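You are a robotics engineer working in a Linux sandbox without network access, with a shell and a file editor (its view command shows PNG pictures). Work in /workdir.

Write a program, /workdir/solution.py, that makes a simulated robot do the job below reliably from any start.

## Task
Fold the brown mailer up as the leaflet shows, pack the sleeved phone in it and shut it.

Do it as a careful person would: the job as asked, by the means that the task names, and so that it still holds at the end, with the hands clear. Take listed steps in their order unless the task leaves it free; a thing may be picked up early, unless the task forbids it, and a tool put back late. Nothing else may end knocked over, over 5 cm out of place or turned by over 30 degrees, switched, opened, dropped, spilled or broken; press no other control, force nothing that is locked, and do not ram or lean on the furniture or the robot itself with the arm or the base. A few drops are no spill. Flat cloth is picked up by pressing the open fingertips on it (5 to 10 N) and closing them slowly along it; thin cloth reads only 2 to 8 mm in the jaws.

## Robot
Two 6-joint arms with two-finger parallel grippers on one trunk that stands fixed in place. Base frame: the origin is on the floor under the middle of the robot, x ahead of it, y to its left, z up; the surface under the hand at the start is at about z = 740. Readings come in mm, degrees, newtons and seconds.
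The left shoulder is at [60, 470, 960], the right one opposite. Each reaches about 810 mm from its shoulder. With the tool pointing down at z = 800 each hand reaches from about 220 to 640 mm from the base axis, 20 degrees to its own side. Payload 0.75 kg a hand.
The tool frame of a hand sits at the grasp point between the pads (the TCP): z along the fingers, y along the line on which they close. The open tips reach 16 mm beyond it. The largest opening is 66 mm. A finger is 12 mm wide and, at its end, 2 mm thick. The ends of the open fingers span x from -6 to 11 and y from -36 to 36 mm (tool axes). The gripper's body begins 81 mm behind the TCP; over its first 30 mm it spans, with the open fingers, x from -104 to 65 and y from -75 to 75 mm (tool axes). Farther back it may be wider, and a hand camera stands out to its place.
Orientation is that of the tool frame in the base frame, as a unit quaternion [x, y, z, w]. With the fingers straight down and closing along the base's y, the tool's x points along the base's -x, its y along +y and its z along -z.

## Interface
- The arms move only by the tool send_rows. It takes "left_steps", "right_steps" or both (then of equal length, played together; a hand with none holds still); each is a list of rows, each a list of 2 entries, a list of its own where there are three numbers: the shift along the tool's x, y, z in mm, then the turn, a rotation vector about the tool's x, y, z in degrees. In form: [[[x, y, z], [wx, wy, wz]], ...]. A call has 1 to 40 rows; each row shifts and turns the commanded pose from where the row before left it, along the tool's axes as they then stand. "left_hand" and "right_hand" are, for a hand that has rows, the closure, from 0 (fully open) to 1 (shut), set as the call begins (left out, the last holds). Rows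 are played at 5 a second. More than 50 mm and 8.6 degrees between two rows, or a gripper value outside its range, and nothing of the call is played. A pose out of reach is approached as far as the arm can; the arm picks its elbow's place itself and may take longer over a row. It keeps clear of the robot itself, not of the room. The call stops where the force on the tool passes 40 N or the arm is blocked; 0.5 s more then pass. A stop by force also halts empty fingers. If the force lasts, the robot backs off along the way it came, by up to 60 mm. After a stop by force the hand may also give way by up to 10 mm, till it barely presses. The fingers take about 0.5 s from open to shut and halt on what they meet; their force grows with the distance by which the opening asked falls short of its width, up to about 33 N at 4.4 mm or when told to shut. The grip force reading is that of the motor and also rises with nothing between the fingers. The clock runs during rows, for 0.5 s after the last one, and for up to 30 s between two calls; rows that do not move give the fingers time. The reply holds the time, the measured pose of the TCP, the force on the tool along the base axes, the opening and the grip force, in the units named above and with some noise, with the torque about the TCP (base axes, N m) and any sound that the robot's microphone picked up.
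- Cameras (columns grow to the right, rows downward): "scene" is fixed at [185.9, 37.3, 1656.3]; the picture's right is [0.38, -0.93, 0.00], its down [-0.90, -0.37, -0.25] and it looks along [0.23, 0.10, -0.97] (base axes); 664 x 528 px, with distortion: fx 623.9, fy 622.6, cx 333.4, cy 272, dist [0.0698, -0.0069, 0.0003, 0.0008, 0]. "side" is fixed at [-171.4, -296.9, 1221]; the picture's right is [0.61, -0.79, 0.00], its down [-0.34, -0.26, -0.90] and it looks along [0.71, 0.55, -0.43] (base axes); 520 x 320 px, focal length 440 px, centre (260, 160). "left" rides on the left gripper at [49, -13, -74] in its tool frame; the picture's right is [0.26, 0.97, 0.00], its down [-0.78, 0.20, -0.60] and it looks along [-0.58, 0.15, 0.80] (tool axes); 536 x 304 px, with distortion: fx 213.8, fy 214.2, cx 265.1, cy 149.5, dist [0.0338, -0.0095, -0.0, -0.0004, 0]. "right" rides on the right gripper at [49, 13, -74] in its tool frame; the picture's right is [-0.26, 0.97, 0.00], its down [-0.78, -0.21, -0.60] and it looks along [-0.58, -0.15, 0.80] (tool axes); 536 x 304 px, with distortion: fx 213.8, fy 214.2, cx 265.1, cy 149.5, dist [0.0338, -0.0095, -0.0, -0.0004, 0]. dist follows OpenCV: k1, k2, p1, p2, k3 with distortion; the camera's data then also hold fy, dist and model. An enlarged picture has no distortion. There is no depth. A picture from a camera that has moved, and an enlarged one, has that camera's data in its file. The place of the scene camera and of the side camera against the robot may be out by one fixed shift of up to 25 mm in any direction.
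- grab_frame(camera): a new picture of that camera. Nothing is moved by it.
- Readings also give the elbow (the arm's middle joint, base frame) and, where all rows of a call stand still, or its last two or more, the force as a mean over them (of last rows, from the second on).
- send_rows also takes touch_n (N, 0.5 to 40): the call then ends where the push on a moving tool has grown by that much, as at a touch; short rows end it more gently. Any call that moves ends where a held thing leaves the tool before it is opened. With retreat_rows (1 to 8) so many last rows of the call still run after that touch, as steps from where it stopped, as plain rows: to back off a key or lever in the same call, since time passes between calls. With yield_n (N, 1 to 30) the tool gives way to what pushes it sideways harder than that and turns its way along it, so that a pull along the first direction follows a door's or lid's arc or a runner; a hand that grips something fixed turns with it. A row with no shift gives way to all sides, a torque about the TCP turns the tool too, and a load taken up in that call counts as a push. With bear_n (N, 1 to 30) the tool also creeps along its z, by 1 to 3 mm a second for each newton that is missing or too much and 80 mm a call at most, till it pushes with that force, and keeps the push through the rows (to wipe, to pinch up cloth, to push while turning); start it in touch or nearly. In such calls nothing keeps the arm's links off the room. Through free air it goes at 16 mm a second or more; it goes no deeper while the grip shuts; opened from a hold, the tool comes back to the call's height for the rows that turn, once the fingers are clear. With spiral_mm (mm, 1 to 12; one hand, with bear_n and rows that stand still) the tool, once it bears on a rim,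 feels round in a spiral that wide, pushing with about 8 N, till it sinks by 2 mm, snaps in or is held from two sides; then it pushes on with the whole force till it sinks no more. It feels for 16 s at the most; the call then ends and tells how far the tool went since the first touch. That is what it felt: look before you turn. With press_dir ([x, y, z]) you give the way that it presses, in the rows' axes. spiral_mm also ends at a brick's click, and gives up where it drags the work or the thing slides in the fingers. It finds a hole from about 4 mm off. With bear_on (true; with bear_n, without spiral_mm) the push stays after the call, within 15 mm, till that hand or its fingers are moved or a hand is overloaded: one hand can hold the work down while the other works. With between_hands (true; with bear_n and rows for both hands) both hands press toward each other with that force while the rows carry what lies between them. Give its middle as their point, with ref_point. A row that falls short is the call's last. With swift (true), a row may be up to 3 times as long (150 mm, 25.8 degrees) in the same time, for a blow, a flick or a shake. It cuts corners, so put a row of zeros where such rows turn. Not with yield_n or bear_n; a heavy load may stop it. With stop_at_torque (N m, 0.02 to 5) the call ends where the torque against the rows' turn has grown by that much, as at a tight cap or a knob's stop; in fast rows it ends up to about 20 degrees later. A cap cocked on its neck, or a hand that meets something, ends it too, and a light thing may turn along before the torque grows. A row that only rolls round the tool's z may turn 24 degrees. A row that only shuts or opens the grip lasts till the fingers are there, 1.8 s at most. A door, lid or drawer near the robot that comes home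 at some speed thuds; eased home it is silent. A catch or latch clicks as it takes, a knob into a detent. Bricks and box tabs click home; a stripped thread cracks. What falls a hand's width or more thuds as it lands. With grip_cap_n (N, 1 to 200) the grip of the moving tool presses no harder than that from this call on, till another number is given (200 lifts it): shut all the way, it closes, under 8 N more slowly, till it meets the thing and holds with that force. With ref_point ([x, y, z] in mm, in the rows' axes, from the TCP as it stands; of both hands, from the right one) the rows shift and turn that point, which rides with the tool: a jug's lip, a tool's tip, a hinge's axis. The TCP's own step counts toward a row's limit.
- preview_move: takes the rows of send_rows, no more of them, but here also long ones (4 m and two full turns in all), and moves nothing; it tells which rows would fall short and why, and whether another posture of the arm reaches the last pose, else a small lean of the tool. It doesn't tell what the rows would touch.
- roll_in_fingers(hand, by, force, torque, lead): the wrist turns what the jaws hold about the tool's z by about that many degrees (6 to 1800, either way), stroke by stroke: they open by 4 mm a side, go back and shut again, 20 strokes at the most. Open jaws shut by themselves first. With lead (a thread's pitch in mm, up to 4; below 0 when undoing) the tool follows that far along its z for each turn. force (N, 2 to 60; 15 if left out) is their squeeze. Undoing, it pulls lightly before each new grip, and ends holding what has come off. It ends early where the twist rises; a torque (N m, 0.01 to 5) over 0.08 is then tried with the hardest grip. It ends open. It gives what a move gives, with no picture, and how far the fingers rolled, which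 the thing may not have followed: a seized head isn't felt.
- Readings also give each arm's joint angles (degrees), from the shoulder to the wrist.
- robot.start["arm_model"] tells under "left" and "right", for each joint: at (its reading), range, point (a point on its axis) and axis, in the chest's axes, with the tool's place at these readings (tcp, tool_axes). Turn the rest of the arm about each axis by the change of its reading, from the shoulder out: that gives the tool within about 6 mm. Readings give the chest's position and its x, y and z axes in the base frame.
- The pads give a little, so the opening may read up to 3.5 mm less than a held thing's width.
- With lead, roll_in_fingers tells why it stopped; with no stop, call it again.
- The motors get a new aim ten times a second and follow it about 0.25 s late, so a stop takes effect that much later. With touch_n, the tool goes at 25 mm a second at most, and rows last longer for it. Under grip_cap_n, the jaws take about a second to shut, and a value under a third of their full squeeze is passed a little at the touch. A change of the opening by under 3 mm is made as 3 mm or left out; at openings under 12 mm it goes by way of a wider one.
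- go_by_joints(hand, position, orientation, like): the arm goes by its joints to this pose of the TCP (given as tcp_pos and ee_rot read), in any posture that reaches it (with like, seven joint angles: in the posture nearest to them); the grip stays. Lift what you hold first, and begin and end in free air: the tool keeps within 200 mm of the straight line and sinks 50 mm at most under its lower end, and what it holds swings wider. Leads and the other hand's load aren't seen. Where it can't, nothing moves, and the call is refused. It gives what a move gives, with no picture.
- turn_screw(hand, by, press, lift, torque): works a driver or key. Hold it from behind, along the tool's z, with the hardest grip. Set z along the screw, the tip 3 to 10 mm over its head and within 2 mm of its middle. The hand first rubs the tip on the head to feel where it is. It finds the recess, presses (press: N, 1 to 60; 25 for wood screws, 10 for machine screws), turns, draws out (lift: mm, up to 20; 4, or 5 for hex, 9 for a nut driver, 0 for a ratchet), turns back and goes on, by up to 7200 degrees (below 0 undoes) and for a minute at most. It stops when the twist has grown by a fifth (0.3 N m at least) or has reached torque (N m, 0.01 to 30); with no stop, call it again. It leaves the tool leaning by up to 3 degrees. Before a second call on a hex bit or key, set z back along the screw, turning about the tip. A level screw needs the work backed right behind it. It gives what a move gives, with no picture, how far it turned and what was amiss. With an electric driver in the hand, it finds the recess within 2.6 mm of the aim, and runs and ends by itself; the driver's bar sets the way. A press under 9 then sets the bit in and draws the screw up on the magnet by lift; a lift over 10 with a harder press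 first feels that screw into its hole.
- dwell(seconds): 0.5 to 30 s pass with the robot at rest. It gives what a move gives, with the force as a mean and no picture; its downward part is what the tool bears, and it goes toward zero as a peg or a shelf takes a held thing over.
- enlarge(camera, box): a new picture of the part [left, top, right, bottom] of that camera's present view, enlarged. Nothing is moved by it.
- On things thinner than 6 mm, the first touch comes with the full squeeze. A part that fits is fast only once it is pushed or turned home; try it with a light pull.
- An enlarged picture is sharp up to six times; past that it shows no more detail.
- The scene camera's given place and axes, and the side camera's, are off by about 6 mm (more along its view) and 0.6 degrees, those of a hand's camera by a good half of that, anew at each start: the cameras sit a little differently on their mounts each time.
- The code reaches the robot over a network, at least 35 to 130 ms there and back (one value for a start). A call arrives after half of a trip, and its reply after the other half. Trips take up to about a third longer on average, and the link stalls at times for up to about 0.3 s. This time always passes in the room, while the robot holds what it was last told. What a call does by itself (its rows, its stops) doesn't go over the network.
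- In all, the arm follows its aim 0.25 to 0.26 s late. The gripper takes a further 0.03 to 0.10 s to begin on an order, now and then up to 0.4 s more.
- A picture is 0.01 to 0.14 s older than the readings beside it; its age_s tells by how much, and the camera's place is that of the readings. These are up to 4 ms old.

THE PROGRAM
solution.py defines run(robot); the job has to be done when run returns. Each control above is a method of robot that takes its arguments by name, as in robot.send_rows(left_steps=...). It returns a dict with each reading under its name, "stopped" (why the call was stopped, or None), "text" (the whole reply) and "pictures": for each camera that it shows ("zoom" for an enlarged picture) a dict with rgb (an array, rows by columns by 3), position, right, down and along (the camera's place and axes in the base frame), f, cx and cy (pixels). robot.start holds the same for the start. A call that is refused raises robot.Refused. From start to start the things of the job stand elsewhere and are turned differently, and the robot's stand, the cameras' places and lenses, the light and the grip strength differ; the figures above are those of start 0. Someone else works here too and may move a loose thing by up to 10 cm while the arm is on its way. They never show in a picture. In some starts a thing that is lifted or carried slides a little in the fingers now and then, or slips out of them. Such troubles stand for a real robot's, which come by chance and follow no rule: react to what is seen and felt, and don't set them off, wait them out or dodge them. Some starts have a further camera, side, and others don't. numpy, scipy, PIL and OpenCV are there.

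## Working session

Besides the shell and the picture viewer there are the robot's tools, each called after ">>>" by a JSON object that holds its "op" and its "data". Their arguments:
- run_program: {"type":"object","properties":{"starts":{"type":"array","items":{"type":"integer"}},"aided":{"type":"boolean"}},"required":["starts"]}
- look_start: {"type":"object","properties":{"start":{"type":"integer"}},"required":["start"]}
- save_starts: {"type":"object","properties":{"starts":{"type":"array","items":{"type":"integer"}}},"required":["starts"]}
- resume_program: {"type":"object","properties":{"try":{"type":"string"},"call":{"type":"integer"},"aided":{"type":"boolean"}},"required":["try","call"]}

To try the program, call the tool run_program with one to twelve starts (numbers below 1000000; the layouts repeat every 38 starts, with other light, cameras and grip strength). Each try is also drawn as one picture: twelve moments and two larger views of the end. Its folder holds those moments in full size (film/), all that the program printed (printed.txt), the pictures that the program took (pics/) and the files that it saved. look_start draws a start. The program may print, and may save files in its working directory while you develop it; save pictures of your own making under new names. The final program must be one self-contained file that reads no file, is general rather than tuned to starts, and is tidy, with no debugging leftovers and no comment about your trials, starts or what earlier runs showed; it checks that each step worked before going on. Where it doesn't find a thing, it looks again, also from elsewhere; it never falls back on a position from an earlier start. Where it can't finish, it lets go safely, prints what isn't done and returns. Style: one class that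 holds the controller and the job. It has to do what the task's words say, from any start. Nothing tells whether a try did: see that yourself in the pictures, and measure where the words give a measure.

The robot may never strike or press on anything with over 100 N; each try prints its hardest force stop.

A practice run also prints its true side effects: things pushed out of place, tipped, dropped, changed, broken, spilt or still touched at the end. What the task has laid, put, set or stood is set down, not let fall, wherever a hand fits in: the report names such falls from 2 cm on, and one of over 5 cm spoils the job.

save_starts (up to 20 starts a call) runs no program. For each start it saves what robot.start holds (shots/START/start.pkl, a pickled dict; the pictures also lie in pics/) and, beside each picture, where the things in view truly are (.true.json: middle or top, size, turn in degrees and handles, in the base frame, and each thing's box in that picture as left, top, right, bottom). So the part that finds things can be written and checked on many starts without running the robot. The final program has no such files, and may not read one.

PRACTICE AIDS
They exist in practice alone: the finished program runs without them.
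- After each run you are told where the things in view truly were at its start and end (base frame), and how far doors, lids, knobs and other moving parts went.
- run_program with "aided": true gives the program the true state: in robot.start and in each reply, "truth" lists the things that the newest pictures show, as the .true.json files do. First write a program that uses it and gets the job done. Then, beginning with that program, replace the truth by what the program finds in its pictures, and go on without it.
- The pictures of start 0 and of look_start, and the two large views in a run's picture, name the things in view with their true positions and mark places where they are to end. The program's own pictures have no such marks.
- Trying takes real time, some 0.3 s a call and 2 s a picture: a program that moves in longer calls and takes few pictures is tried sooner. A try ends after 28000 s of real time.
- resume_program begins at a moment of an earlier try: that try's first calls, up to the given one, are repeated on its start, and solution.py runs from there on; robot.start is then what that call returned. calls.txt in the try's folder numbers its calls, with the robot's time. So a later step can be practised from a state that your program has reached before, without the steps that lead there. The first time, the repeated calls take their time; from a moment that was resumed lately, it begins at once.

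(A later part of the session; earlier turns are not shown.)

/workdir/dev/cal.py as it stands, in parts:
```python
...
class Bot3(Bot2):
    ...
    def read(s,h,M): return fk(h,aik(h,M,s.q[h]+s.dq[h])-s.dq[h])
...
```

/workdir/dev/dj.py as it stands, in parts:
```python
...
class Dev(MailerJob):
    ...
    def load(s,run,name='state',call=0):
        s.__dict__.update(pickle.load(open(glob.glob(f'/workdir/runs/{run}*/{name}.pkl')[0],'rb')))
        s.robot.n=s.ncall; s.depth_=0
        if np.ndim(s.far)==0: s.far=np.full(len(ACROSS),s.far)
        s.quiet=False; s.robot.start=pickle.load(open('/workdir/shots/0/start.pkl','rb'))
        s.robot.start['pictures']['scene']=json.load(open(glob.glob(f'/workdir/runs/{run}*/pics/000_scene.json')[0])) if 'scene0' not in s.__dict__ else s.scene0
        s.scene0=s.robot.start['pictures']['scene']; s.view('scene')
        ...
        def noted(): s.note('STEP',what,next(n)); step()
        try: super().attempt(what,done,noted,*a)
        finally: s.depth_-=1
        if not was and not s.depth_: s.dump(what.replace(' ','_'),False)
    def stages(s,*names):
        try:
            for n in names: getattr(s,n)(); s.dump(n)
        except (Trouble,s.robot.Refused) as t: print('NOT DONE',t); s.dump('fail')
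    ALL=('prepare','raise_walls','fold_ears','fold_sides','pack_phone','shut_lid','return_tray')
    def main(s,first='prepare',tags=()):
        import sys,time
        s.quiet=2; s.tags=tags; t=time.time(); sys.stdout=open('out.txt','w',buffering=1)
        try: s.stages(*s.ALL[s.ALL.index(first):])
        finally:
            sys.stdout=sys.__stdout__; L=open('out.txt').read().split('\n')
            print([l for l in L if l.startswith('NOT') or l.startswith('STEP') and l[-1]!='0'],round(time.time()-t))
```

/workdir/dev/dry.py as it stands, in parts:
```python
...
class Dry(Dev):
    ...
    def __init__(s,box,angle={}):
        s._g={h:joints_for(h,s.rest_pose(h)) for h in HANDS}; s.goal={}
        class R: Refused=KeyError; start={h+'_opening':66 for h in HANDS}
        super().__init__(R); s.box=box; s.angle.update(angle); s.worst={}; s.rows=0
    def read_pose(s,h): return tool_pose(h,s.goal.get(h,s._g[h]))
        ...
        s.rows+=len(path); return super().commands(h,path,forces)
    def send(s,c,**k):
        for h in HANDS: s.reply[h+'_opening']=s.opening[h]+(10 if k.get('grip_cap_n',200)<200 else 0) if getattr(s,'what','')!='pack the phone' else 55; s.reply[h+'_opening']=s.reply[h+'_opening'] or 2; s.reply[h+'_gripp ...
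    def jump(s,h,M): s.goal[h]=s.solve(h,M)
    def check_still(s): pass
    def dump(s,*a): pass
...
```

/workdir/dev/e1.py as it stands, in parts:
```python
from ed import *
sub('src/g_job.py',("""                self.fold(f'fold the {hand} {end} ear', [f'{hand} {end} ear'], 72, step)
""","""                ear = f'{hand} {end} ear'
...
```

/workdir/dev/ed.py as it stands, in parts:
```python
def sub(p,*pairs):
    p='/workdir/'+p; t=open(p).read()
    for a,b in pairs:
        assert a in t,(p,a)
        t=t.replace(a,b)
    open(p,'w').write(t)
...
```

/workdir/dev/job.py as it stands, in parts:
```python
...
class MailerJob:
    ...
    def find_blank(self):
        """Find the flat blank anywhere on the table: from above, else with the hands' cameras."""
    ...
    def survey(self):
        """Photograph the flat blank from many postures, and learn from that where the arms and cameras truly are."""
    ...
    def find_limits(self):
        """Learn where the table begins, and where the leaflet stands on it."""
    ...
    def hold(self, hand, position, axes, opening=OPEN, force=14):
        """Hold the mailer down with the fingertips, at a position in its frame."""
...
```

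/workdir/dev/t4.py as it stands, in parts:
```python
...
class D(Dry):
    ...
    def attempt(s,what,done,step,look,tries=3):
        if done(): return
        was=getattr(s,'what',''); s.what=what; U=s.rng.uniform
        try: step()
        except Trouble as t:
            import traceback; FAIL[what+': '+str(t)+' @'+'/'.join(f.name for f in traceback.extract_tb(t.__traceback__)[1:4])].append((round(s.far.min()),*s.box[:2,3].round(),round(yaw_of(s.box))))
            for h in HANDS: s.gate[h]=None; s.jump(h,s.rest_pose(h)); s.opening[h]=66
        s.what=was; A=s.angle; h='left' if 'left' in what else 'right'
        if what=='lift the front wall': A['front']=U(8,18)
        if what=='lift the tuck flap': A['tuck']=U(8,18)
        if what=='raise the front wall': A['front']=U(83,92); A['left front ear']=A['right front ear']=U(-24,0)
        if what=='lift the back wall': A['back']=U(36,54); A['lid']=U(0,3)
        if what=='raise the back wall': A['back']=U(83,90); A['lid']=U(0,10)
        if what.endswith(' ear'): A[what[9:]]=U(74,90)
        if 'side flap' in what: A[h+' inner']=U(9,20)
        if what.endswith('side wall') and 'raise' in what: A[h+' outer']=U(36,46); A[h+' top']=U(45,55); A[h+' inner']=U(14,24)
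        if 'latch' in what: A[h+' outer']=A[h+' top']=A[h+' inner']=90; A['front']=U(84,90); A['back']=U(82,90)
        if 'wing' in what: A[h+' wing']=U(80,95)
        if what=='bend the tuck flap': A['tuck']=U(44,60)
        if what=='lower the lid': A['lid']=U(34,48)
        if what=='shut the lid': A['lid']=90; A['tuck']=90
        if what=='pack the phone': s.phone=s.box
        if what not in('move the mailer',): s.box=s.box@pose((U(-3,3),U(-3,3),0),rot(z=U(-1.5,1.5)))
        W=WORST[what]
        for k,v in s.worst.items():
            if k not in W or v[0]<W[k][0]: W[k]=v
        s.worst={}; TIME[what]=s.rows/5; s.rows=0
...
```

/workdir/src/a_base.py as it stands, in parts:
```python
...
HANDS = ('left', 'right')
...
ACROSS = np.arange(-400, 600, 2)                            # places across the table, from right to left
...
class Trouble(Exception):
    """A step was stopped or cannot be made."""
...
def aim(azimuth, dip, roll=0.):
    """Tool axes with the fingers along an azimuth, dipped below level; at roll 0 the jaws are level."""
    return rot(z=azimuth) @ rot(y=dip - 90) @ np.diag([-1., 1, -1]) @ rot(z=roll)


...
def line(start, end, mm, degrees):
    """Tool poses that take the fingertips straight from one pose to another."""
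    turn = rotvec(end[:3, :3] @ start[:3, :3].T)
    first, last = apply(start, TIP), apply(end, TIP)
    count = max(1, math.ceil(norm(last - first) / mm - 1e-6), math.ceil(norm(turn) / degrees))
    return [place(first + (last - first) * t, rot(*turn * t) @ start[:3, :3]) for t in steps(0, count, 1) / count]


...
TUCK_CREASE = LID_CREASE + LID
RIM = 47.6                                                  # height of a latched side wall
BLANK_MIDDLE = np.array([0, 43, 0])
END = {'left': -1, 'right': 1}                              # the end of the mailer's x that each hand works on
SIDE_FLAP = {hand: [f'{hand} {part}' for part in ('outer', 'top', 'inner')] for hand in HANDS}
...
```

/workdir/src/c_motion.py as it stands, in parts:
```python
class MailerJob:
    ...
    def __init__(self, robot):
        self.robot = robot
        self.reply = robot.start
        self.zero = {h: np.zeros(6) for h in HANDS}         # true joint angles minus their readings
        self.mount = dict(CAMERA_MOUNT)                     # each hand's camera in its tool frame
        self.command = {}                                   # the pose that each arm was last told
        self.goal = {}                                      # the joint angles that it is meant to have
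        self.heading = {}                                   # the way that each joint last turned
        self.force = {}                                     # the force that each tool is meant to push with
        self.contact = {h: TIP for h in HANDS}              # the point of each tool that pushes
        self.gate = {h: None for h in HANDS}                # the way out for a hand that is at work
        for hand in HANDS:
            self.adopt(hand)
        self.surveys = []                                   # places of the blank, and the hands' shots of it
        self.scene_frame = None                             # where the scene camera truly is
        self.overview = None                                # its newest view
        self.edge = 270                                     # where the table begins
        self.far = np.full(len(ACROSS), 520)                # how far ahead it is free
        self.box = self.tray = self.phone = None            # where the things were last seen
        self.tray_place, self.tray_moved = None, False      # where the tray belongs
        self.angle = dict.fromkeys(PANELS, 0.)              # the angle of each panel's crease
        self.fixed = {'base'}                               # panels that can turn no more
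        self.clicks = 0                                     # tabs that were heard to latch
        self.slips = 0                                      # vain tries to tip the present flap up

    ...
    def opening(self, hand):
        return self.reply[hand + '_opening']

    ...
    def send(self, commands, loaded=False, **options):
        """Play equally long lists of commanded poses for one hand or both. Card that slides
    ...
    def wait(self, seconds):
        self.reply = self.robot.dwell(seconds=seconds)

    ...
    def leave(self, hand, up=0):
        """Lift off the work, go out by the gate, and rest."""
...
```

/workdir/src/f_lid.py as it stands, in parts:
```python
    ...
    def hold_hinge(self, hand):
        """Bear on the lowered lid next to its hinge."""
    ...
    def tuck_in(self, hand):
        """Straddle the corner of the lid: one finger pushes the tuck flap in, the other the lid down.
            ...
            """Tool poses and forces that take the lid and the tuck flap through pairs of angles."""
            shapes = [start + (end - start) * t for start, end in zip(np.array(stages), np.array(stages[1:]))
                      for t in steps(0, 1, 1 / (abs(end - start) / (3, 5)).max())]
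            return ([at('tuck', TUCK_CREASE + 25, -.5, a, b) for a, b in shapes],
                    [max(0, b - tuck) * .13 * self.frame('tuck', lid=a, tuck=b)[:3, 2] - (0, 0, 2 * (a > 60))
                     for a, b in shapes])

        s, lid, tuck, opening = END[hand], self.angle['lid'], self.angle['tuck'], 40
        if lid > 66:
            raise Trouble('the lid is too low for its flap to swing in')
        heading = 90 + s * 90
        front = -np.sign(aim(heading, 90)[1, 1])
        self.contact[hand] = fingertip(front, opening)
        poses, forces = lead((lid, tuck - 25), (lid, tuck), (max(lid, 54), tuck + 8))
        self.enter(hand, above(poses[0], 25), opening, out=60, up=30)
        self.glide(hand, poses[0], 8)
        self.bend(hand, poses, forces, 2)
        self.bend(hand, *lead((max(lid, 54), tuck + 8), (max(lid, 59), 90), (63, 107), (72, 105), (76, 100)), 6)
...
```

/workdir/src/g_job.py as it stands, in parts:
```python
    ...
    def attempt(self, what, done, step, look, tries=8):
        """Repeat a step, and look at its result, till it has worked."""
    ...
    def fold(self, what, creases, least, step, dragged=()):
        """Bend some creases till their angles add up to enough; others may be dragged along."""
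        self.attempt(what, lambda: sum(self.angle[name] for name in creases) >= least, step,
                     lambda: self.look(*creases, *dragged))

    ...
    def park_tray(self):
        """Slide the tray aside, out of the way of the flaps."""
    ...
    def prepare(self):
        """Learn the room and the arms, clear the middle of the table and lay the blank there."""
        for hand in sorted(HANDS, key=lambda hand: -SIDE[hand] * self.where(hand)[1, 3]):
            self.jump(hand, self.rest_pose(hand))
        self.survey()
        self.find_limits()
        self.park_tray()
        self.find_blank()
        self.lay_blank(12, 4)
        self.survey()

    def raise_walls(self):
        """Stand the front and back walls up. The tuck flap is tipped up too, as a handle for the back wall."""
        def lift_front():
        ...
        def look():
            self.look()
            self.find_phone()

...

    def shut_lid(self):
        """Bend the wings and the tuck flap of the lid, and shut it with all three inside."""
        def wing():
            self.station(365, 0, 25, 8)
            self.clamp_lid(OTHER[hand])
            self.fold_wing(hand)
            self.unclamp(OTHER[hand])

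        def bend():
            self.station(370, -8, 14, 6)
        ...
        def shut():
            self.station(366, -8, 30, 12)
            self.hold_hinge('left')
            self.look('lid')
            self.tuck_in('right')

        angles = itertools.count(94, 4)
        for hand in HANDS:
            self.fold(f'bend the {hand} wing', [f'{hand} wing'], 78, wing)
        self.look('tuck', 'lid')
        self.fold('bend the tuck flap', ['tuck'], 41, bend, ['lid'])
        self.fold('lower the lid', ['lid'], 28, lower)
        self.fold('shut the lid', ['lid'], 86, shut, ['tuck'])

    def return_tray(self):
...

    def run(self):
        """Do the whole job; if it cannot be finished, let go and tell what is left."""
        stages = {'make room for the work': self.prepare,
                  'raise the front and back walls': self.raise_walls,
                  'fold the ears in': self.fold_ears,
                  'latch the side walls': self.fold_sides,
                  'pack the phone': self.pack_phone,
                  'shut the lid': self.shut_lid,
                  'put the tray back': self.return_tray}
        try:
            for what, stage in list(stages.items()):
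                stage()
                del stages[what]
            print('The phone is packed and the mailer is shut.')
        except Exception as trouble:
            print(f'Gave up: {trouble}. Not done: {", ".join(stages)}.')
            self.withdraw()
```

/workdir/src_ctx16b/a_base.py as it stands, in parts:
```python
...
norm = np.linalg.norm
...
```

```bash
cd /workdir/runs; for d in 09[6-9]_* 1[01][0-9]_*; do [ -f $d/out.txt ] && echo "$d $(grep -A12 'STEP shut the lid' $d/out.txt | grep -E 'LOOK|STEP|Trouble|too low' | cut -c1-90 | tr '\n' '|' | cut -c1-330)"; done | tail -50
```

```text
097_start67 STEP shut the lid 0|LOOK28 0.99 [384. -10.] -88.4 e[-0.2  2. ] -0.2 lid 40/42|LOOK29 0.99 [381. -11.] -87.8 e[-0.3  0.4] 0.2 lid 90 tuck 85 Rinner 90/84|STEP slide the mailer aside 0|LOOK30 1.00 [380. 100.] -87.7 e[-0.7  0.2] 0.2 |STEP slide the tray back 0|
097_start68 STEP shut the lid 0|LOOK27 0.98 [379.  -8.] -87.6 e[-1.2  1.7] -0.2 lid 39/40 Ltop 90/80 Linner 90/99|LOOK28 1.00 [378. -10.] -87.3 e[0.4 1. ] -0.1 lid 91 tuck 84 Ltop 90/80 Linner 90/99|STEP slide the mailer aside 0|LOOK29 0.98 [379.  99.] -87.1 e[-0.3  0.6] 0.1 Ltop 90/80 Linner 90/99|STEP slide the tray back 0|
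097_start69 STEP shut the lid 0|LOOK28 0.98 [374.  -7.] -88.5 e[-1.3  0.8] -0.0 lid 38/39|LOOK29 0.99 [373.  -9.] -88.4 e[0.2 0.2] -0.2 front 87 lid 90 tuck 85|STEP slide the mailer aside 0|LOOK30 0.99 [373.  13.] -88.1 e[-0.1 -0.1] -0.2 |STEP slide the tray back 0|
097_start70 STEP shut the lid 0|LOOK28 0.97 [370.  -7.] -88.8 e[-1.7 -0.1] 0.2 lid 39/41|LOOK29 0.99 [369.  -9.] -88.4 e[ 0.2 -0.3] 0.2 lid 90 tuck 84|STEP slide the mailer aside 0|LOOK30 0.99 [370.  24.] -88.2 e[ 0.1 -0.3] 0.2 |STEP slide the tray back 0|
097_start71 
097_start72 STEP shut the lid 0|LOOK28 0.98 [371.  -8.] -87.6 e[-0.1  1. ] -0.4 lid 41/42|LOOK29 0.99 [369.  -9.] -87.2 e[0.7 0. ] -0.0 front 87 lid 92 tuck 86|STEP slide the tray back 0|
097_start73 STEP shut the lid 0|LOOK47 0.98 [368.  -5.] -88.4 e[-0.7  1.7] 0.2 lid 39/41 Ltop 90/80 Linner 90/99 Rwing 87/|LOOK48 1.00 [366.  -6.] -88.0 e[0.2 0.2] 0.2 front 88 lid 90 tuck 85 Ltop 90/80 Linner 90/|STEP slide the mailer aside 0|LOOK49 1.00 [365. 112.] -87.9 e[ 0.1 -0. ] 0.2 Ltop 90/80 Linner 90/99 Rwing 87/96|STEP slide the 
097_start74 STEP shut the lid 0|LOOK28 0.99 [384. -11.] -90.5 e[-0.7  2.1] -0.0 lid 38/40 Linner 90/85|LOOK29 1.00 [380. -11.] -90.1 e[-0.1 -0.8] 0.4 lid 90 tuck 85 Linner 90/85|STEP slide the mailer aside 0|LOOK30 1.00 [382. 189.] -90.1 e[-0.1 -1.1] 0.1 Linner 90/85|STEP slide the tray back 0|
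097_start75 STEP shut the lid 0|LOOK28 1.00 [378.  -7.] -89.1 e[-1.   0.7] -0.2 lid 39/40 Ltop 90/81 Linner 90/98|LOOK29 1.00 [376.  -9.] -88.7 e[0.6 0.1] 0.2 lid 90 tuck 85 Ltop 90/81 Linner 90/98 Rinner|STEP slide the mailer aside 0|LOOK30 0.99 [377. 194.] -89.3 e[0.7 0.2] 0.1 Ltop 90/81 Linner 90/98|STEP slide the tray back 0|
104_start109 
104_start76 STEP shut the lid 0|LOOK30 0.94 [374.  -9.] -87.7 e[-0.3  0.9] 0.3 lid 40/41 Rinner 90/85|LOOK31 0.97 [372. -10.] -87.2 e[ 1.1 -0.1] 0.3 front 93/89 lid 91 tuck 84 Rinner 90/85|STEP slide the mailer aside 0|LOOK32 0.92 [371. 173.] -87.3 e[ 1.2 -0.6] 0.2 front 90/89|STEP slide the tray back 0|
104_start77 
104_start78 STEP shut the lid 0|LOOK30 0.99 [367.  -8.] -87.6 e[-2.1  0.4] 0.0 lid 38/41|LOOK31 1.00 [365. -10.] -87.2 e[-0.  -1.2] 0.1 front 87 lid 90 tuck 85 Rinner 90/85|STEP slide the mailer aside 0|LOOK32 0.99 [365. 114.] -87.4 e[ 0.3 -0.6] 0.0 |STEP slide the tray back 0|
104_start79 STEP shut the lid 0|LOOK34 0.99 [367.  -9.] -89.5 e[-0.7  1. ] -0.3 lid 40/40 tuck 66/66 Lwing 97/92 Rinner 90|LOOK35 0.99 [365. -10.] -88.9 e[0.7 0.3] -0.2 lid 92 tuck 85/88 Lwing 97/92 Rinner 90/84|STEP slide the mailer aside 0|LOOK36 0.99 [364. 194.] -89.3 e[0.2 1.4] 0.1 Lwing 97/92|STEP slide the tray back 0|
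104_start95 STEP shut the lid 0|LOOK31 0.99 [364.  -7.] -86.5 e[-1.2  0. ] -0.3 lid 38/39|LOOK32 1.00 [362.  -9.] -86.0 e[ 0.6 -0.6] -0.1 front 88 lid 90 tuck 86 Rinner 90/84|STEP slide the mailer aside 0|LOOK33 0.99 [361. 148.] -86.3 e[-0.1 -0.9] -0.1 |STEP slide the tray back 0|
105_start147 
105_start80 STEP shut the lid 0|LOOK30 0.97 [371.  -8.] -88.5 e[-1.5  0.9] -0.2 lid 40/42|LOOK31 0.99 [370. -10.] -88.2 e[0.  0.2] -0.0 front 87 lid 90 tuck 85 Rinner 90/84|STEP slide the mailer aside 0|LOOK32 0.99 [371. 120.] -88.5 e[-0.   0.4] 0.1 |STEP slide the tray back 0|
105_start81 STEP shut the lid 0|LOOK30 0.99 [362.  -7.] -86.7 e[-1.5  1.8] -0.4 lid 38/40|LOOK31 1.00 [360.  -8.] -86.3 e[-0.6  0.3] 0.1 lid 91 tuck 84 Rinner 90/85|STEP slide the mailer aside 0|LOOK32 0.99 [359. 184.] -86.0 e[-0.5  0.9] -0.3 |STEP slide the tray back 0|
105_start82 STEP shut the lid 0|LOOK31 0.99 [376.  -5.] -89.1 e[-1.8  2. ] 0.0 lid 37/40|LOOK32 1.00 [373.  -7.] -88.7 e[-0.2 -0.2] -0.1 front 87 lid 90 tuck 85 Rinner 90/84|STEP slide the mailer aside 0|LOOK33 0.99 [372. 195.] -89.2 e[0.  0.4] -0.5 |STEP slide the tray back 0|
105_start83 STEP shut the lid 0|LOOK29 0.99 [367.  -8.] -87.6 e[1.3 1.8] -0.1 lid 38/40|LOOK30 1.00 [365.  -8.] -87.3 e[0.3 0.7] -0.3 lid 91 tuck 84 Rinner 90/84|STEP slide the mailer aside 0|LOOK31 1.00 [365.  96.] -86.9 e[-0.4  1.2] 0.2 |STEP slide the tray back 0|
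105_start84 STEP shut the lid 0|LOOK31 0.97 [365.  -9.] -89.5 e[-1.8  0.4] -0.2 lid 40/42 Lwing 98/92|LOOK32 1.00 [363. -12.] -89.3 e[ 0.5 -0.3] 0.3 front 87 lid 95 tuck 85 Lwing 98/92 Rinner |STEP slide the mailer aside 0|LOOK33 0.99 [363. 184.] -89.6 e[ 0.6 -0. ] -0.1 Lwing 98/92|STEP slide the tray back 0|
106_start117 
106_start119 
106_start120 
106_start122 
106_start133 
106_start185 
108_start153 STEP shut the lid 0|LOOK33 0.99 [372. -10.] -87.8  lid 40|LOOK34 1.00 [371. -12.] -87.4  lid 90 tuck 84|STEP slide the mailer aside 0|LOOK35 0.99 [371. 308.] -87.6  |STEP slide the tray back 0|
108_start161 STEP shut the lid 0|LOOK31 0.99 [369.  -7.] -87.6  lid 38|LOOK32 1.00 [367. -10.] -87.1  front 87 lid 90 tuck 85|STEP slide the mailer aside 0|LOOK33 0.99 [368. 108.] -86.9  |STEP slide the tray back 0|
108_start163 
108_start223 STEP shut the lid 0|LOOK29 0.98 [366.  -4.] -89.4  lid 38|LOOK30 1.00 [364.  -5.] -89.1  lid 91 tuck 85|STEP slide the mailer aside 0|LOOK31 0.99 [363. 125.] -89.2  |STEP slide the tray back 0|
112_start236 
```

```bash
cd /workdir/dev; cp -r ../src ../src_ctx17; cat ed.py; python3 - <<'E'
from ed import *
sub('src/a_base.py',("math.ceil(norm(turn) / degrees))","math.ceil(norm(turn) / degrees - 1e-6))"),
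 ("RIM = 47.6                                                  # height of a latched side wall\n",
  "RIM = 47.6                                                  # height of a latched side wall\nLID_CAUGHT = 66                                             # from this angle on, the front wall bars the tuck flap\n"))
sub('src/c_motion.py',("""        self.edge = 270                                     # where the table begins
        self.far = np.full(len(ACROSS), 520)                # how far ahead it is free
""","""        self.edge = self.far = None                         # where the table begins, and how far ahead it is free
"""))
sub('src/f_lid.py',("        if lid > 66:\n","        if lid > LID_CAUGHT:\n"))
sub('src/g_job.py',("""        self.survey()
        self.find_limits()
        self.park_tray()
""","""        self.find_blank()
        self.find_limits()
        self.survey()
        self.find_limits()
        self.park_tray()
"""),
("""    def shut_lid(self):
""","""    def is_shut(self):
        return self.angle['lid'] >= 86 and self.angle['tuck'] >= 78

    def shut_lid(self):
"""),
("""            self.hold_hinge('left')
            self.look('lid')
            self.tuck_in('right')
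""","""            if self.angle['lid'] <= LID_CAUGHT:
                self.hold_hinge('left')
                self.look('lid')
                self.tuck_in('right')
            else:
                self.hold('right', (20, -30, RIM), aim(180, 60), 40, 10)
                self.wait(10)
                self.leave('right', 10)
"""),
("""        self.fold('shut the lid', ['lid'], 86, shut, ['tuck'])
""","""        self.attempt('shut the lid', self.is_shut, shut, lambda: self.look('lid', 'tuck'))
"""),
("""    def run(self):
""","""    def inspect(self):
        self.look('lid', 'tuck')
        if not self.is_shut():
            raise Trouble('the lid has come open')

    def run(self):
"""),
("""                  'put the tray back': self.return_tray}""","""                  'put the tray back': self.return_tray,
                  'see that the lid stays shut': self.inspect}"""))
sub('dev/dj.py',("""        s.robot.n=s.ncall; s.depth_=0
""","""        s.robot.n=s.ncall; s.depth_=0; s.__dict__.pop('opening',0)
"""),("'shut_lid','return_tray')","'shut_lid','return_tray','inspect')"))
t=open('dry.py').read().replace('s.opening[','s.w[').replace("super().__init__(R); s.box=box","s.w={h:66 for h in HANDS}; super().__init__(R); s.box=box")
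t=t.replace("    def send(s,c,**k):\n","    def send(s,c,**k):\n        for h in HANDS:\n            if h+'_hand' in k: s.w[h]=66*(1-k[h+'_hand'])\n")
open('dry.py','w').write(t)
t=open('t4.py').read().replace('s.opening[','s.w[')
t=t.replace("if what=='lower the lid': A['lid']=U(34,48)","if what=='lower the lid': A['lid']=U(34,48) if U()<.7 else 75")
open('t4.py','w').write(t)
E
python3 build.py; ls /tmp/fars.pk; time timeout 500 python3 t4.py 4 "[33,19,8,0]" 2>&1 | tail -40
```

```text
def sub(p,*pairs):
    p='/workdir/'+p; t=open(p).read()
    for a,b in pairs:
        assert a in t,(p,a)
        t=t.replace(a,b)
    open(p,'w').write(t)
def cut(p,start,end,new):
    p='/workdir/'+p; t=open(p).read(); a=t.index(start); b=t.index(end,a) if end else len(t)
    open(p,'w').write(t[:a]+new+t[b:])
1867 lines; long: 0
/tmp/fars.pk
Traceback (most recent call last):
  File "/workdir/dev/t4.py", line 54, in <module>
    rng=np.random.default_rng(i); j=D(rng,FARS[LAY[i%len(LAY)]][1])
                                          ~~~~^^^^^^^^^^^^^^^^^
KeyError: 8
real	0m28.290s
user	0m28.328s
sys	0m0.110s
```

```bash
cd /workdir/dev; python3 -c "
import pickle; print(list(pickle.load(open('/tmp/fars.pk','rb'))))"; time timeout 500 python3 t4.py 6 "[33,19]" 2>&1 | tail -40
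```

```text
[13, 14, 15, 16, 17, 18, 19, 20, 21, 22, 29, 30, 31, 32, 33, 34, 35, 36, 37]
lift the front wall              body 30 l: | tab 63 l: | slab 34 r: | leaf 60 l: | lee 7 r:j2 | hands 99 l: t 44
lift the tuck flap               body 30 l: | tab 62 l: | slab 67 l: | leaf 175 l: | lee 11 l:j5 | hands 99 l: t 43
raise the front wall             body 22 l:lid | tab 25 l: | slab 44 r: | leaf 100 r: | lee 4 r:j5 | hands 15 r: t 44
lift the back wall               body 14 r:front | tab 36 l: | slab 64 r: | leaf 141 r: | lee 8 r:j2 | hands 12 l: t 45
move the mailer                  body 0 r:Rwing | tab 100 r: | slab 22 r: | leaf 132 r: | lee 6 r:j2 | hands 96 r: t 12
raise the back wall              body 12 l:lid | tab 22 r: | slab 67 r: | leaf 21 l: | lee 15 r:j5 | hands 95 l: t 60
fold the right back ear          body 8 r:Rwing | tab 25 l: | slab 97 r: | leaf 81 r: | lee 13 r:j5 | hands 99 l: t 44
fold the right front ear         body 4 r:Rwing | tab 25 l: | slab 44 r: | leaf 120 r: | lee 24 r:j3 | hands 99 l: t 40
fold the left back ear           body 8 l:Lwing | tab 25 r: | slab 89 l: | leaf 69 l: | lee 14 l:j5 | hands 99 r: t 44
fold the left front ear          body 4 l:Lwing | tab 25 r: | slab 42 l: | leaf 153 l: | lee 23 r:j5 | hands 99 r: t 40
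lift the right side flap         body 0 r:Rwing | tab 63 r: | slab 65 r: | leaf 139 r: | lee 19 r:j2 | hands 99 r: t 43
raise the right side wall        body 0 l:lid | tab 33 r: | slab 46 r: | leaf 149 l: | lee 5 r:j6 | hands 46 r: t 62
latch the right side wall        body 3 r:Rwing | tab 25 l: | slab 35 r: | leaf 132 r: | lee 11 r:j5 | hands 99 l: t 54
press the right side wall home   body 22 r:Rwing | tab 45 r: | slab 98 r: | leaf 118 r: | lee 24 r:j3 | hands 99 r: t 11
lift the left side flap          body 0 l:Lwing | tab 63 l: | slab 65 l: | leaf 165 l: | lee 22 l:j5 | hands 99 l: t 42
raise the left side wall         body 0 l:Lwing | tab 33 l: | slab 49 l: | leaf 122 r: | lee 11 l:j6 | hands 46 l: t 62
latch the left side wall         body 1 l:Lwing | tab 70 r: | slab 36 l: | leaf 160 l: | lee 5 l:j6 | hands 91 l: t 53
press the left side wall home    body 22 l:Lwing | tab 45 l: | slab 99 l: | leaf 145 l: | lee 24 l:j3 | hands 99 l: t 11
pack the phone                   body 0 r:lid | tab 98 r: | slab 68 r: | leaf 97 r: | lee 21 r:j2 | hands 99 r: t 29
bend the left wing               body 16 r:tuck | tab 107 l: | slab 103 l: | leaf 81 l: | lee 4 l:j6 | hands 62 l: t 46
bend the right wing              body 16 l:tuck | tab 107 r: | slab 106 r: | leaf 108 l: | lee 6 r:j6 | hands 62 r: t 46
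bend the tuck flap               body 30 r: | tab 68 r: | slab 129 r: | leaf 126 r: | lee 24 r:j3 | hands 99 r: t 28
lower the lid                    body 11 r:tuck | tab 70 l: | slab 84 l: | leaf 109 r: | lee 19 l:j5 | hands 41 l: t 38
shut the lid                     body 5 l:tuck | tab 70 l: | slab 38 r: | leaf 70 l: | lee 18 r:j5 | hands 14 r: t 43
slide the mailer aside           body 30 l: | tab 128 l: | slab 126 l: | leaf 98 l: | lee 22 l:j2 | hands 99 l: t 12
slide the tray back              body 30 r: | tab 83 r: | slab 45 r: | leaf 111 r: | lee 8 r:j6 | hands 99 r: t 13
real	1m22.039s
user	1m21.966s
sys	0m0.070s
```

>>> {"op": "run_program", "data": {"starts": [295,296,297,298,299,300,301,302,303,304]}}

```text
start 295: the program ran to its end; ended at 1940 s after 993 calls; force stops 0; side effects: none; picture: runs/121_start295/film.png
truly, at the start (base frame, mm): brown mailer middle [450.0, 69.0, 741.0], turned 2.0 degrees; sleeved phone middle [374.0, -171.0, 756.0], turned -50.0 degrees; brown mailer inside top [449.0, 73.0, 743.0], turned 2.0 degrees; brown mailer left back ear middle [335.0, 141.0, 741.0], turned to 0.0 degrees (shut 90.0, open 0.0); blue parts tray middle [374.0, -171.0, 745.0], turned -50.0 degrees; brown mailer left outer wall middle [334.0, 66.0, 741.0], turned to 0.0 degrees (shut 90.0, open 0.0); brown mailer left wall top middle [308.0, 65.0, 741.0], turned to 0.0 degrees (shut 90.0, open 0.0); brown mailer left inner wall middle [282.0, 64.0, 741.0], turned to 0.0 degrees (shut 90.0, open 0.0); brown mailer left lid wing middle [348.0, 220.0, 741.0], turned to 0.0 degrees (shut 90.0, open 0.0); brown mailer back wall middle [448.0, 145.0, 741.0], turned to -0.0 degrees (shut 90.0, open 0.0); brown mailer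 left front ear middle [339.0, -9.0, 741.0], turned to -0.0 degrees (shut 90.0, open 0.0); brown mailer lid middle [446.0, 220.0, 741.0], turned to -0.0 degrees (shut 90.0, open 0.0); brown mailer front wall middle [452.0, -7.0, 741.0], turned to 0.0 degrees (shut 90.0, open 0.0); brown mailer tuck flap middle [444.0, 291.0, 741.0], turned to -0.0 degrees (shut 90.0, open 0.0); brown mailer right back ear middle [561.0, 147.0, 741.0], turned to 0.0 degrees (shut 90.0, open 0.0); brown mailer right lid wing middle [543.0, 225.0, 741.0], turned to 0.0 degrees (shut 90.0, open 0.0)
truly, at the end (base frame, mm): brown mailer middle [376.0, 97.0, 741.0], turned -89.0 degrees; sleeved phone middle [385.0, 97.0, 755.0], turned 1.0 degrees; brown mailer inside top [380.0, 97.0, 743.0], turned -89.0 degrees; brown mailer left wall top middle [374.0, 187.0, 786.0], turned to 94.0 degrees (shut 90.0, open 0.0); brown mailer left front ear middle [343.0, 186.0, 763.0], turned to 89.4 degrees (shut 90.0, open 0.0); brown mailer left outer wall middle [374.0, 190.0, 764.0], turned to 89.4 degrees (shut 90.0, open 0.0); brown mailer left lid wing middle [374.0, 179.0, 768.0], turned to 90.1 degrees (shut 90.0, open 0.0); brown mailer left inner wall middle [374.0, 183.0, 764.0], turned to 85.1 degrees (shut 90.0, open 0.0); brown mailer left back ear middle [404.0, 188.0, 762.0], turned to 89.5 degrees (shut 90.0, open 0.0); blue parts tray middle [376.0, -172.0, 745.0], turned -49.0 degrees; brown mailer front wall middle [322.0, 96.0, 764.0], turned to 89.3 degrees (shut 90.0, open 0.0); brown mailer tuck flap middle [325.0, 96.0, 763.0], turned to 87.9 degrees (shut 90.0, open 0.0); brown mailer lid middle [377.0, 97.0, 784.0], turned to 91.5 degrees (shut 90.0, open 0.0); brown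 mailer back wall middle [429.0, 98.0, 764.0], turned to 91.0 degrees (shut 90.0, open 0.0); brown mailer right wall top middle [378.0, 7.0, 786.0], turned to 94.3 degrees (shut 90.0, open 0.0); brown mailer right lid wing middle [377.0, 16.0, 768.0], turned to 95.3 degrees (shut 90.0, open 0.0)
truly, parts that move: brown mailer left back ear turns from 90 (shut) to 0 (open) degrees: 0 at the start, -27.8 to 147.9 on the way, 89.5 at the end; brown mailer left outer wall turns from 90 (shut) to 0 (open) degrees: 0 at the start, -0.3 to 90.6 on the way, 89.4 at the end; brown mailer left wall top turns from 90 (shut) to 0 (open) degrees: 0 at the start, -0.1 to 98.9 on the way, 94 at the end; brown mailer left inner wall turns from 90 (shut) to 0 (open) degrees: 0 at the start, 0 to 110.7 on the way, 85.1 at the end; brown mailer left lid wing turns from 90 (shut) to 0 (open) degrees: 0 at the start, 0 to 156 on the way, 90.1 at the end; brown mailer back wall turns from 90 (shut) to 0 (open) degrees: -0 at the start, -0.1 to 148.1 on the way, 91 at the end; brown mailer left front ear turns from 90 (shut) to 0 (open) degrees: -0 at the start, -50.5 to 155.4 on the way, 89.4 at the end; brown mailer lid turns from 90 (shut) to 0 (open) degrees: -0 at the start, -4.2 to 91.5 on the way, 91.5 at the end
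lay the blank ready: once more
The phone is packed and the mailer is shut.

start 296: the program ran to its end; ended at 1311 s after 669 calls; force stops 0; side effects: rb tray was pushed out of place; return box right side is still touched; return box right inner is still touched; picture: runs/121_start296/film.png
truly, at the start (base frame, mm): brown mailer middle [432.0, 128.0, 741.0], turned -49.0 degrees; sleeved phone middle [473.0, -127.0, 756.0], turned -89.0 degrees; brown mailer inside top [435.0, 131.0, 743.0], turned -49.0 degrees; brown mailer left outer wall middle [357.0, 216.0, 741.0], turned to 0.0 degrees (shut 90.0, open 0.0); brown mailer left wall top middle [340.0, 236.0, 741.0], turned to 0.0 degrees (shut 90.0, open 0.0); blue parts tray middle [473.0, -127.0, 745.0], turned -89.0 degrees; brown mailer left inner wall middle [323.0, 255.0, 741.0], turned to 0.0 degrees (shut 90.0, open 0.0); brown mailer left back ear middle [416.0, 263.0, 741.0], turned to 0.0 degrees (shut 90.0, open 0.0); brown mailer left front ear middle [301.0, 165.0, 741.0], turned to -0.0 degrees (shut 90.0, open 0.0); brown mailer right front ear middle [449.0, -6.0, 741.0], turned to -0.0 degrees (shut 90.0, open 0.0); brown mailer back wall middle [490.0, 178.0, 741.0], turned to -0.0 degrees (shut 90.0, open 0.0); brown mailer front wall middle [374.0, 79.0, 741.0], turned to 0.0 degrees (shut 90.0, open 0.0); brown mailer left lid wing middle [485.0, 302.0, 741.0], turned to 0.0 degrees (shut 90.0, open 0.0); brown mailer lid middle [547.0, 227.0, 741.0], turned to -0.0 degrees (shut 90.0, open 0.0); brown mailer right outer wall middle [508.0, 40.0, 741.0], turned to 0.0 degrees (shut 90.0, open 0.0); brown mailer right wall top middle [524.0, 21.0, 741.0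], turned to 0.0 degrees (shut 90.0, open 0.0)
truly, at the end (base frame, mm): brown mailer middle [317.0, -305.0, 898.0], turned 173.0 degrees; sleeved phone middle [406.0, -290.0, 756.0], turned -89.0 degrees; brown mailer inside top [316.0, -308.0, 895.0], turned 173.0 degrees; brown mailer right front ear middle [240.0, -304.0, 959.0], turned to 89.3 degrees (shut 90.0, open 0.0); brown mailer right outer wall middle [227.0, -315.0, 932.0], turned to 88.6 degrees (shut 90.0, open 0.0); brown mailer right inner wall middle [238.0, -321.0, 931.0], turned to 108.4 degrees (shut 90.0, open 0.0); brown mailer right wall top middle [229.0, -338.0, 940.0], turned to 54.9 degrees (shut 90.0, open 0.0); brown mailer right back ear middle [221.0, -327.0, 902.0], turned to 89.3 degrees (shut 90.0, open 0.0); brown mailer front wall middle [333.0, -306.0, 955.0], turned to 86.9 degrees (shut 90.0, open 0.0); brown mailer right lid wing middle [203.0, -408.0, 905.0], turned to 0.2 degrees (shut 90.0, open 0.0); brown mailer back wall middle [300.0, -346.0, 857.0], turned to 84.9 degrees (shut 90.0, open 0.0); brown mailer lid middle [297.0, -418.0, 878.0], turned to -0.9 degrees (shut 90.0, open 0.0); brown mailer left front ear middle [415.0, -326.0, 910.0], turned to 82.7 degrees (shut 90.0, open 0.0); brown mailer tuck flap middle [295.0, -484.0, 902.0], turned to 16.1 degrees (shut 90.0, open 0.0); brown mailer left back ear middle [395.0, -350.0, 852.0], turned to 83.7 degrees (shut 90.0, open 0.0); brown mailer left outer wall middle [428.0, -319.0, 867.0], turned to 0.4 degrees (shut 90.0, open 0.0)
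truly, parts that move: brown mailer left outer wall turns from 90 (shut) to 0 (open) degrees: 0 at the start, -0.1 to 17.1 on the way, 0.4 at the end; brown mailer left wall top turns from 90 (shut) to 0 (open) degrees: 0 at the start, 0 to 3.1 on the way, 1.6 at the end; brown mailer left inner wall turns from 90 (shut) to 0 (open) degrees: 0 at the start, 0 to 0.7 on the way, 0.7 at the end; brown mailer left back ear turns from 90 (shut) to 0 (open) degrees: 0 at the start, -19.5 to 151.2 on the way, 83.7 at the end; brown mailer left front ear turns from 90 (shut) to 0 (open) degrees: -0 at the start, -50.6 to 148.4 on the way, 82.7 at the end; brown mailer right front ear turns from 90 (shut) to 0 (open) degrees: -0 at the start, -50.6 to 146.9 on the way, 89.3 at the end; brown mailer back wall turns from 90 (shut) to 0 (open) degrees: -0 at the start, -0.1 to 144.8 on the way, 84.9 at the end; brown mailer front wall turns from 90 (shut) to 0 (open) degrees: 0 at the start, 0 to 152 on the way, 86.9 at the end
lay the blank ready: once more
lift the right side flap: once more
latch the right side wall: right hand out of reach, approached as far as the arm can
drawing the right hand back: right hand out of reach, approached as far as the arm can
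Gave up: the mailer was not found. Not done: latch the side walls, pack the phone, shut the lid, put the tray back, see that the lid stays shut.

start 297: the program ran to its end; ended at 1933 s after 972 calls; force stops 0; side effects: none; picture: runs/121_start297/film.png
truly, at the start (base frame, mm): brown mailer middle [351.0, 90.0, 741.0], turned 14.0 degrees; sleeved phone middle [411.0, -227.0, 756.0], turned -100.0 degrees; brown mailer inside top [350.0, 94.0, 743.0], turned 14.0 degrees; brown mailer back wall middle [332.0, 164.0, 741.0], turned to -0.0 degrees (shut 90.0, open 0.0); brown mailer right back ear middle [442.0, 191.0, 741.0], turned to 0.0 degrees (shut 90.0, open 0.0); brown mailer lid middle [314.0, 237.0, 741.0], turned to -0.0 degrees (shut 90.0, open 0.0); brown mailer right lid wing middle [408.0, 263.0, 741.0], turned to 0.0 degrees (shut 90.0, open 0.0); brown mailer right outer wall middle [463.0, 118.0, 741.0], turned to -0.0 degrees (shut 90.0, open 0.0); blue parts tray middle [411.0, -227.0, 745.0], turned -100.0 degrees; brown mailer right wall top middle [488.0, 125.0, 741.0], turned to 0.0 degrees (shut 90.0, open 0.0); brown mailer right inner wall middle [513.0, 131.0, 741.0], turned to 0.0 degrees (shut 90.0, open 0.0); brown mailer tuck flap middle [296.0, 306.0, 741.0], turned to -0.0 degrees (shut 90.0, open 0.0); brown mailer front wall middle [370.0, 16.0, 741.0], turned to 0.0 degrees (shut 90.0, open 0.0); brown mailer left back ear middle [223.0, 135.0, 741.0], turned to 0.0 degrees (shut 90.0, open 0.0); brown mailer right front ear middle [479.0, 45.0, 741.0], turned to -0.0 degrees (shut 90.0, open 0.0); brown mailer left lid wing middle [218.0, 214.0, 741.0], turned to 0.0 degrees (shut 90.0,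 open 0.0)
truly, at the end (base frame, mm): brown mailer middle [372.0, -4.0, 741.0], turned -87.0 degrees; sleeved phone middle [380.0, -3.0, 755.0], turned -177.0 degrees; brown mailer inside top [376.0, -3.0, 743.0], turned -87.0 degrees; blue parts tray middle [413.0, -227.0, 745.0], turned -100.0 degrees; brown mailer right wall top middle [377.0, -94.0, 786.0], turned to 93.5 degrees (shut 90.0, open 0.0); brown mailer right front ear middle [346.0, -95.0, 763.0], turned to 89.4 degrees (shut 90.0, open 0.0); brown mailer left wall top middle [367.0, 86.0, 786.0], turned to 93.4 degrees (shut 90.0, open 0.0); brown mailer left front ear middle [336.0, 85.0, 763.0], turned to 89.4 degrees (shut 90.0, open 0.0); brown mailer right outer wall middle [377.0, -97.0, 764.0], turned to 89.4 degrees (shut 90.0, open 0.0); brown mailer left outer wall middle [367.0, 90.0, 764.0], turned to 89.4 degrees (shut 90.0, open 0.0); brown mailer right inner wall middle [377.0, -90.0, 764.0], turned to 85.5 degrees (shut 90.0, open 0.0); brown mailer right lid wing middle [376.0, -85.0, 768.0], turned to 90.7 degrees (shut 90.0, open 0.0); brown mailer left inner wall middle [368.0, 83.0, 764.0], turned to 85.7 degrees (shut 90.0, open 0.0); brown mailer left lid wing middle [367.0, 77.0, 768.0], turned to 95.5 degrees (shut 90.0, open 0.0); brown mailer right back ear middle [407.0, -92.0, 762.0], turned to 89.5 degrees (shut 90.0, open 0.0); brown mailer left back ear middle [398.0, 88.0, 762.0], turned to 89.5 degrees (shut 90.0, open 0.0)
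truly, parts that move: brown mailer back wall turns from 90 (shut) to 0 (open) degrees: -0 at the start, -0.1 to 146.6 on the way, 91.5 at the end; brown mailer right back ear turns from 90 (shut) to 0 (open) degrees: 0 at the start, -24.3 to 147.4 on the way, 89.5 at the end; brown mailer lid turns from 90 (shut) to 0 (open) degrees: -0 at the start, -4.1 to 91 on the way, 91 at the end; brown mailer right lid wing turns from 90 (shut) to 0 (open) degrees: 0 at the start, 0 to 160.5 on the way, 90.7 at the end; brown mailer right outer wall turns from 90 (shut) to 0 (open) degrees: -0 at the start, -0.3 to 90.6 on the way, 89.4 at the end; brown mailer right wall top turns from 90 (shut) to 0 (open) degrees: 0 at the start, 0 to 98.2 on the way, 93.5 at the end; brown mailer right inner wall turns from 90 (shut) to 0 (open) degrees: 0 at the start, 0 to 109 on the way, 85.5 at the end; brown mailer tuck flap turns from 90 (shut) to 0 (open) degrees: -0 at the start, -0 to 114 on the way, 88.4 at the end
The phone is packed and the mailer is shut.

start 298: the program ran to its end; ended at 2010 s after 1009 calls; force stops 0; side effects: none; picture: runs/121_start298/film.png
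truly, at the start (base frame, mm): brown mailer middle [352.0, 43.0, 741.0], turned -25.0 degrees; sleeved phone middle [390.0, -206.0, 756.0], turned 97.0 degrees; brown mailer inside top [354.0, 46.0, 743.0], turned -25.0 degrees; blue parts tray middle [390.0, -206.0, 745.0], turned 97.0 degrees; brown mailer right front ear middle [423.0, -73.0, 741.0], turned to -0.0 degrees (shut 90.0, open 0.0); brown mailer front wall middle [320.0, -27.0, 741.0], turned to 0.0 degrees (shut 90.0, open 0.0); brown mailer right outer wall middle [458.0, -6.0, 741.0], turned to 0.0 degrees (shut 90.0, open 0.0); brown mailer right wall top middle [481.0, -17.0, 741.0], turned to 0.0 degrees (shut 90.0, open 0.0); brown mailer right inner wall middle [504.0, -28.0, 741.0], turned to 0.0 degrees (shut 90.0, open 0.0); brown mailer left back ear middle [282.0, 158.0, 741.0], turned to 0.0 degrees (shut 90.0, open 0.0); brown mailer back wall middle [385.0, 112.0, 741.0], turned to -0.0 degrees (shut 90.0, open 0.0); brown mailer left lid wing middle [328.0, 223.0, 741.0], turned to 0.0 degrees (shut 90.0, open 0.0); brown mailer left outer wall middle [247.0, 92.0, 741.0], turned to 0.0 degrees (shut 90.0, open 0.0); brown mailer left wall top middle [224.0, 102.0, 741.0], turned to 0.0 degrees (shut 90.0, open 0.0); brown mailer lid middle [416.0, 180.0, 741.0], turned to -0.0 degrees (shut 90.0, open 0.0); brown mailer left inner wall middle [201.0, 113.0, 741.0], turned to 0.0 degrees (shut 90.0, open 0.0)
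truly, at the end (base frame, mm): brown mailer middle [367.0, 28.0, 741.0], turned -87.0 degrees; sleeved phone middle [373.0, 30.0, 755.0], turned -178.0 degrees; brown mailer inside top [371.0, 29.0, 743.0], turned -87.0 degrees; blue parts tray middle [390.0, -205.0, 745.0], turned 97.0 degrees; brown mailer left wall top middle [363.0, 119.0, 786.0], turned to 93.7 degrees (shut 90.0, open 0.0); brown mailer left front ear middle [332.0, 117.0, 763.0], turned to 89.4 degrees (shut 90.0, open 0.0); brown mailer left outer wall middle [363.0, 122.0, 764.0], turned to 89.4 degrees (shut 90.0, open 0.0); brown mailer left inner wall middle [363.0, 115.0, 764.0], turned to 85.4 degrees (shut 90.0, open 0.0); brown mailer left lid wing middle [363.0, 108.0, 769.0], turned to 98.7 degrees (shut 90.0, open 0.0); brown mailer left back ear middle [393.0, 120.0, 762.0], turned to 89.5 degrees (shut 90.0, open 0.0); brown mailer right wall top middle [371.0, -62.0, 786.0], turned to 94.5 degrees (shut 90.0, open 0.0); brown mailer right front ear middle [340.0, -63.0, 763.0], turned to 89.4 degrees (shut 90.0, open 0.0); brown mailer right outer wall middle [371.0, -65.0, 764.0], turned to 89.4 degrees (shut 90.0, open 0.0); brown mailer right inner wall middle [371.0, -58.0, 764.0], turned to 84.5 degrees (shut 90.0, open 0.0); brown mailer right lid wing middle [370.0, -53.0, 768.0], turned to 91.1 degrees (shut 90.0, open 0.0); brown mailer right back ear middle [402.0, -60.0, 762.0], turned to 89.5 degrees (shut 90.0, open 0.0)
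truly, parts that move: brown mailer right front ear turns from 90 (shut) to 0 (open) degrees: -0 at the start, -26.9 to 150.9 on the way, 89.4 at the end; brown mailer front wall turns from 90 (shut) to 0 (open) degrees: 0 at the start, 0 to 145.6 on the way, 89.3 at the end; brown mailer right outer wall turns from 90 (shut) to 0 (open) degrees: 0 at the start, -0.3 to 90.6 on the way, 89.4 at the end; brown mailer right wall top turns from 90 (shut) to 0 (open) degrees: 0 at the start, -0.2 to 98.2 on the way, 94.5 at the end; brown mailer right inner wall turns from 90 (shut) to 0 (open) degrees: 0 at the start, -0.1 to 108.2 on the way, 84.5 at the end; brown mailer left back ear turns from 90 (shut) to 0 (open) degrees: 0 at the start, -23.8 to 147.6 on the way, 89.5 at the end; brown mailer back wall turns from 90 (shut) to 0 (open) degrees: -0 at the start, -0.2 to 146.4 on the way, 91 at the end; brown mailer left lid wing turns from 90 (shut) to 0 (open) degrees: 0 at the start, 0 to 165.4 on the way, 98.7 at the end
lay the blank ready: once more
The phone is packed and the mailer is shut.

start 299: the program ran to its end; ended at 2363 s after 1197 calls; force stops 0; side effects: none; picture: runs/121_start299/film.png
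truly, at the start (base frame, mm): brown mailer middle [281.0, 197.0, 741.0], turned -108.0 degrees; sleeved phone middle [332.0, -110.0, 756.0], turned 85.0 degrees; brown mailer inside top [285.0, 196.0, 743.0], turned -108.0 degrees; brown mailer right back ear middle [317.0, 66.0, 741.0], turned to 0.0 degrees (shut 90.0, open 0.0); brown mailer right inner wall middle [229.0, 38.0, 741.0], turned to 0.0 degrees (shut 90.0, open 0.0); brown mailer right wall top middle [237.0, 62.0, 741.0], turned to 0.0 degrees (shut 90.0, open 0.0); brown mailer right outer wall middle [245.0, 87.0, 741.0], turned to 0.0 degrees (shut 90.0, open 0.0); blue parts tray middle [332.0, -110.0, 745.0], turned 85.0 degrees; brown mailer right lid wing middle [397.0, 56.0, 741.0], turned to 0.0 degrees (shut 90.0, open 0.0); brown mailer left inner wall middle [334.0, 356.0, 741.0], turned to 0.0 degrees (shut 90.0, open 0.0); brown mailer left wall top middle [326.0, 332.0, 741.0], turned to 0.0 degrees (shut 90.0, open 0.0); brown mailer left outer wall middle [318.0, 307.0, 741.0], turned to 0.0 degrees (shut 90.0, open 0.0); brown mailer right front ear middle [175.0, 113.0, 741.0], turned to -0.0 degrees (shut 90.0, open 0.0); brown mailer left back ear middle [388.0, 281.0, 741.0], turned to 0.0 degrees (shut 90.0, open 0.0); brown mailer back wall middle [354.0, 173.0, 741.0], turned to -0.0 degrees (shut 90.0, open 0.0); brown mailer left front ear middle [245.0, 328.0, 741.0], turned to -0.0 degrees (shut 90.0, open 0.0)
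truly, at the end (base frame, mm): brown mailer middle [380.0, 123.0, 741.0], turned -89.0 degrees; sleeved phone middle [392.0, 122.0, 755.0], turned 1.0 degrees; brown mailer inside top [384.0, 124.0, 743.0], turned -89.0 degrees; brown mailer left wall top middle [378.0, 214.0, 786.0], turned to 93.6 degrees (shut 90.0, open 0.0); brown mailer left front ear middle [347.0, 213.0, 763.0], turned to 89.4 degrees (shut 90.0, open 0.0); brown mailer left outer wall middle [378.0, 217.0, 764.0], turned to 89.4 degrees (shut 90.0, open 0.0); brown mailer left lid wing middle [378.0, 205.0, 768.0], turned to 92.6 degrees (shut 90.0, open 0.0); brown mailer left inner wall middle [378.0, 210.0, 764.0], turned to 85.5 degrees (shut 90.0, open 0.0); brown mailer left back ear middle [409.0, 214.0, 762.0], turned to 89.5 degrees (shut 90.0, open 0.0); brown mailer front wall middle [326.0, 122.0, 764.0], turned to 89.3 degrees (shut 90.0, open 0.0); brown mailer tuck flap middle [329.0, 122.0, 763.0], turned to 87.9 degrees (shut 90.0, open 0.0); brown mailer lid middle [381.0, 124.0, 784.0], turned to 91.4 degrees (shut 90.0, open 0.0); blue parts tray middle [333.0, -109.0, 745.0], turned 85.0 degrees; brown mailer back wall middle [434.0, 125.0, 764.0], turned to 91.1 degrees (shut 90.0, open 0.0); brown mailer right wall top middle [383.0, 33.0, 786.0], turned to 93.7 degrees (shut 90.0, open 0.0); brown mailer right front ear middle [352.0, 33.0, 763.0], turned to 89.4 degrees (shut 90.0, open 0.0)
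truly, parts that move: brown mailer right back ear turns from 90 (shut) to 0 (open) degrees: 0 at the start, -19.9 to 148.4 on the way, 89.5 at the end; brown mailer right inner wall turns from 90 (shut) to 0 (open) degrees: 0 at the start, 0 to 108.9 on the way, 85.4 at the end; brown mailer right wall top turns from 90 (shut) to 0 (open) degrees: 0 at the start, -0.4 to 98.8 on the way, 93.7 at the end; brown mailer right outer wall turns from 90 (shut) to 0 (open) degrees: 0 at the start, -0.3 to 90.6 on the way, 89.4 at the end; brown mailer right lid wing turns from 90 (shut) to 0 (open) degrees: 0 at the start, 0 to 160.5 on the way, 90.1 at the end; brown mailer left inner wall turns from 90 (shut) to 0 (open) degrees: 0 at the start, 0 to 109.9 on the way, 85.5 at the end; brown mailer left wall top turns from 90 (shut) to 0 (open) degrees: 0 at the start, -0.6 to 99 on the way, 93.6 at the end; brown mailer left outer wall turns from 90 (shut) to 0 (open) degrees: 0 at the start, -0.3 to 90.6 on the way, 89.4 at the end
lay the blank ready: once more
lay the blank ready: once more
lay the blank ready: once more
lift the front wall: once more
lift the front wall: once more
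lift the front wall: once more
lift the front wall: once more
lift the tuck flap: once more
The phone is packed and the mailer is shut.

start 300: the program ran to its end; ended at 1942 s after 971 calls; force stops 0; side effects: none; picture: runs/121_start300/film.png
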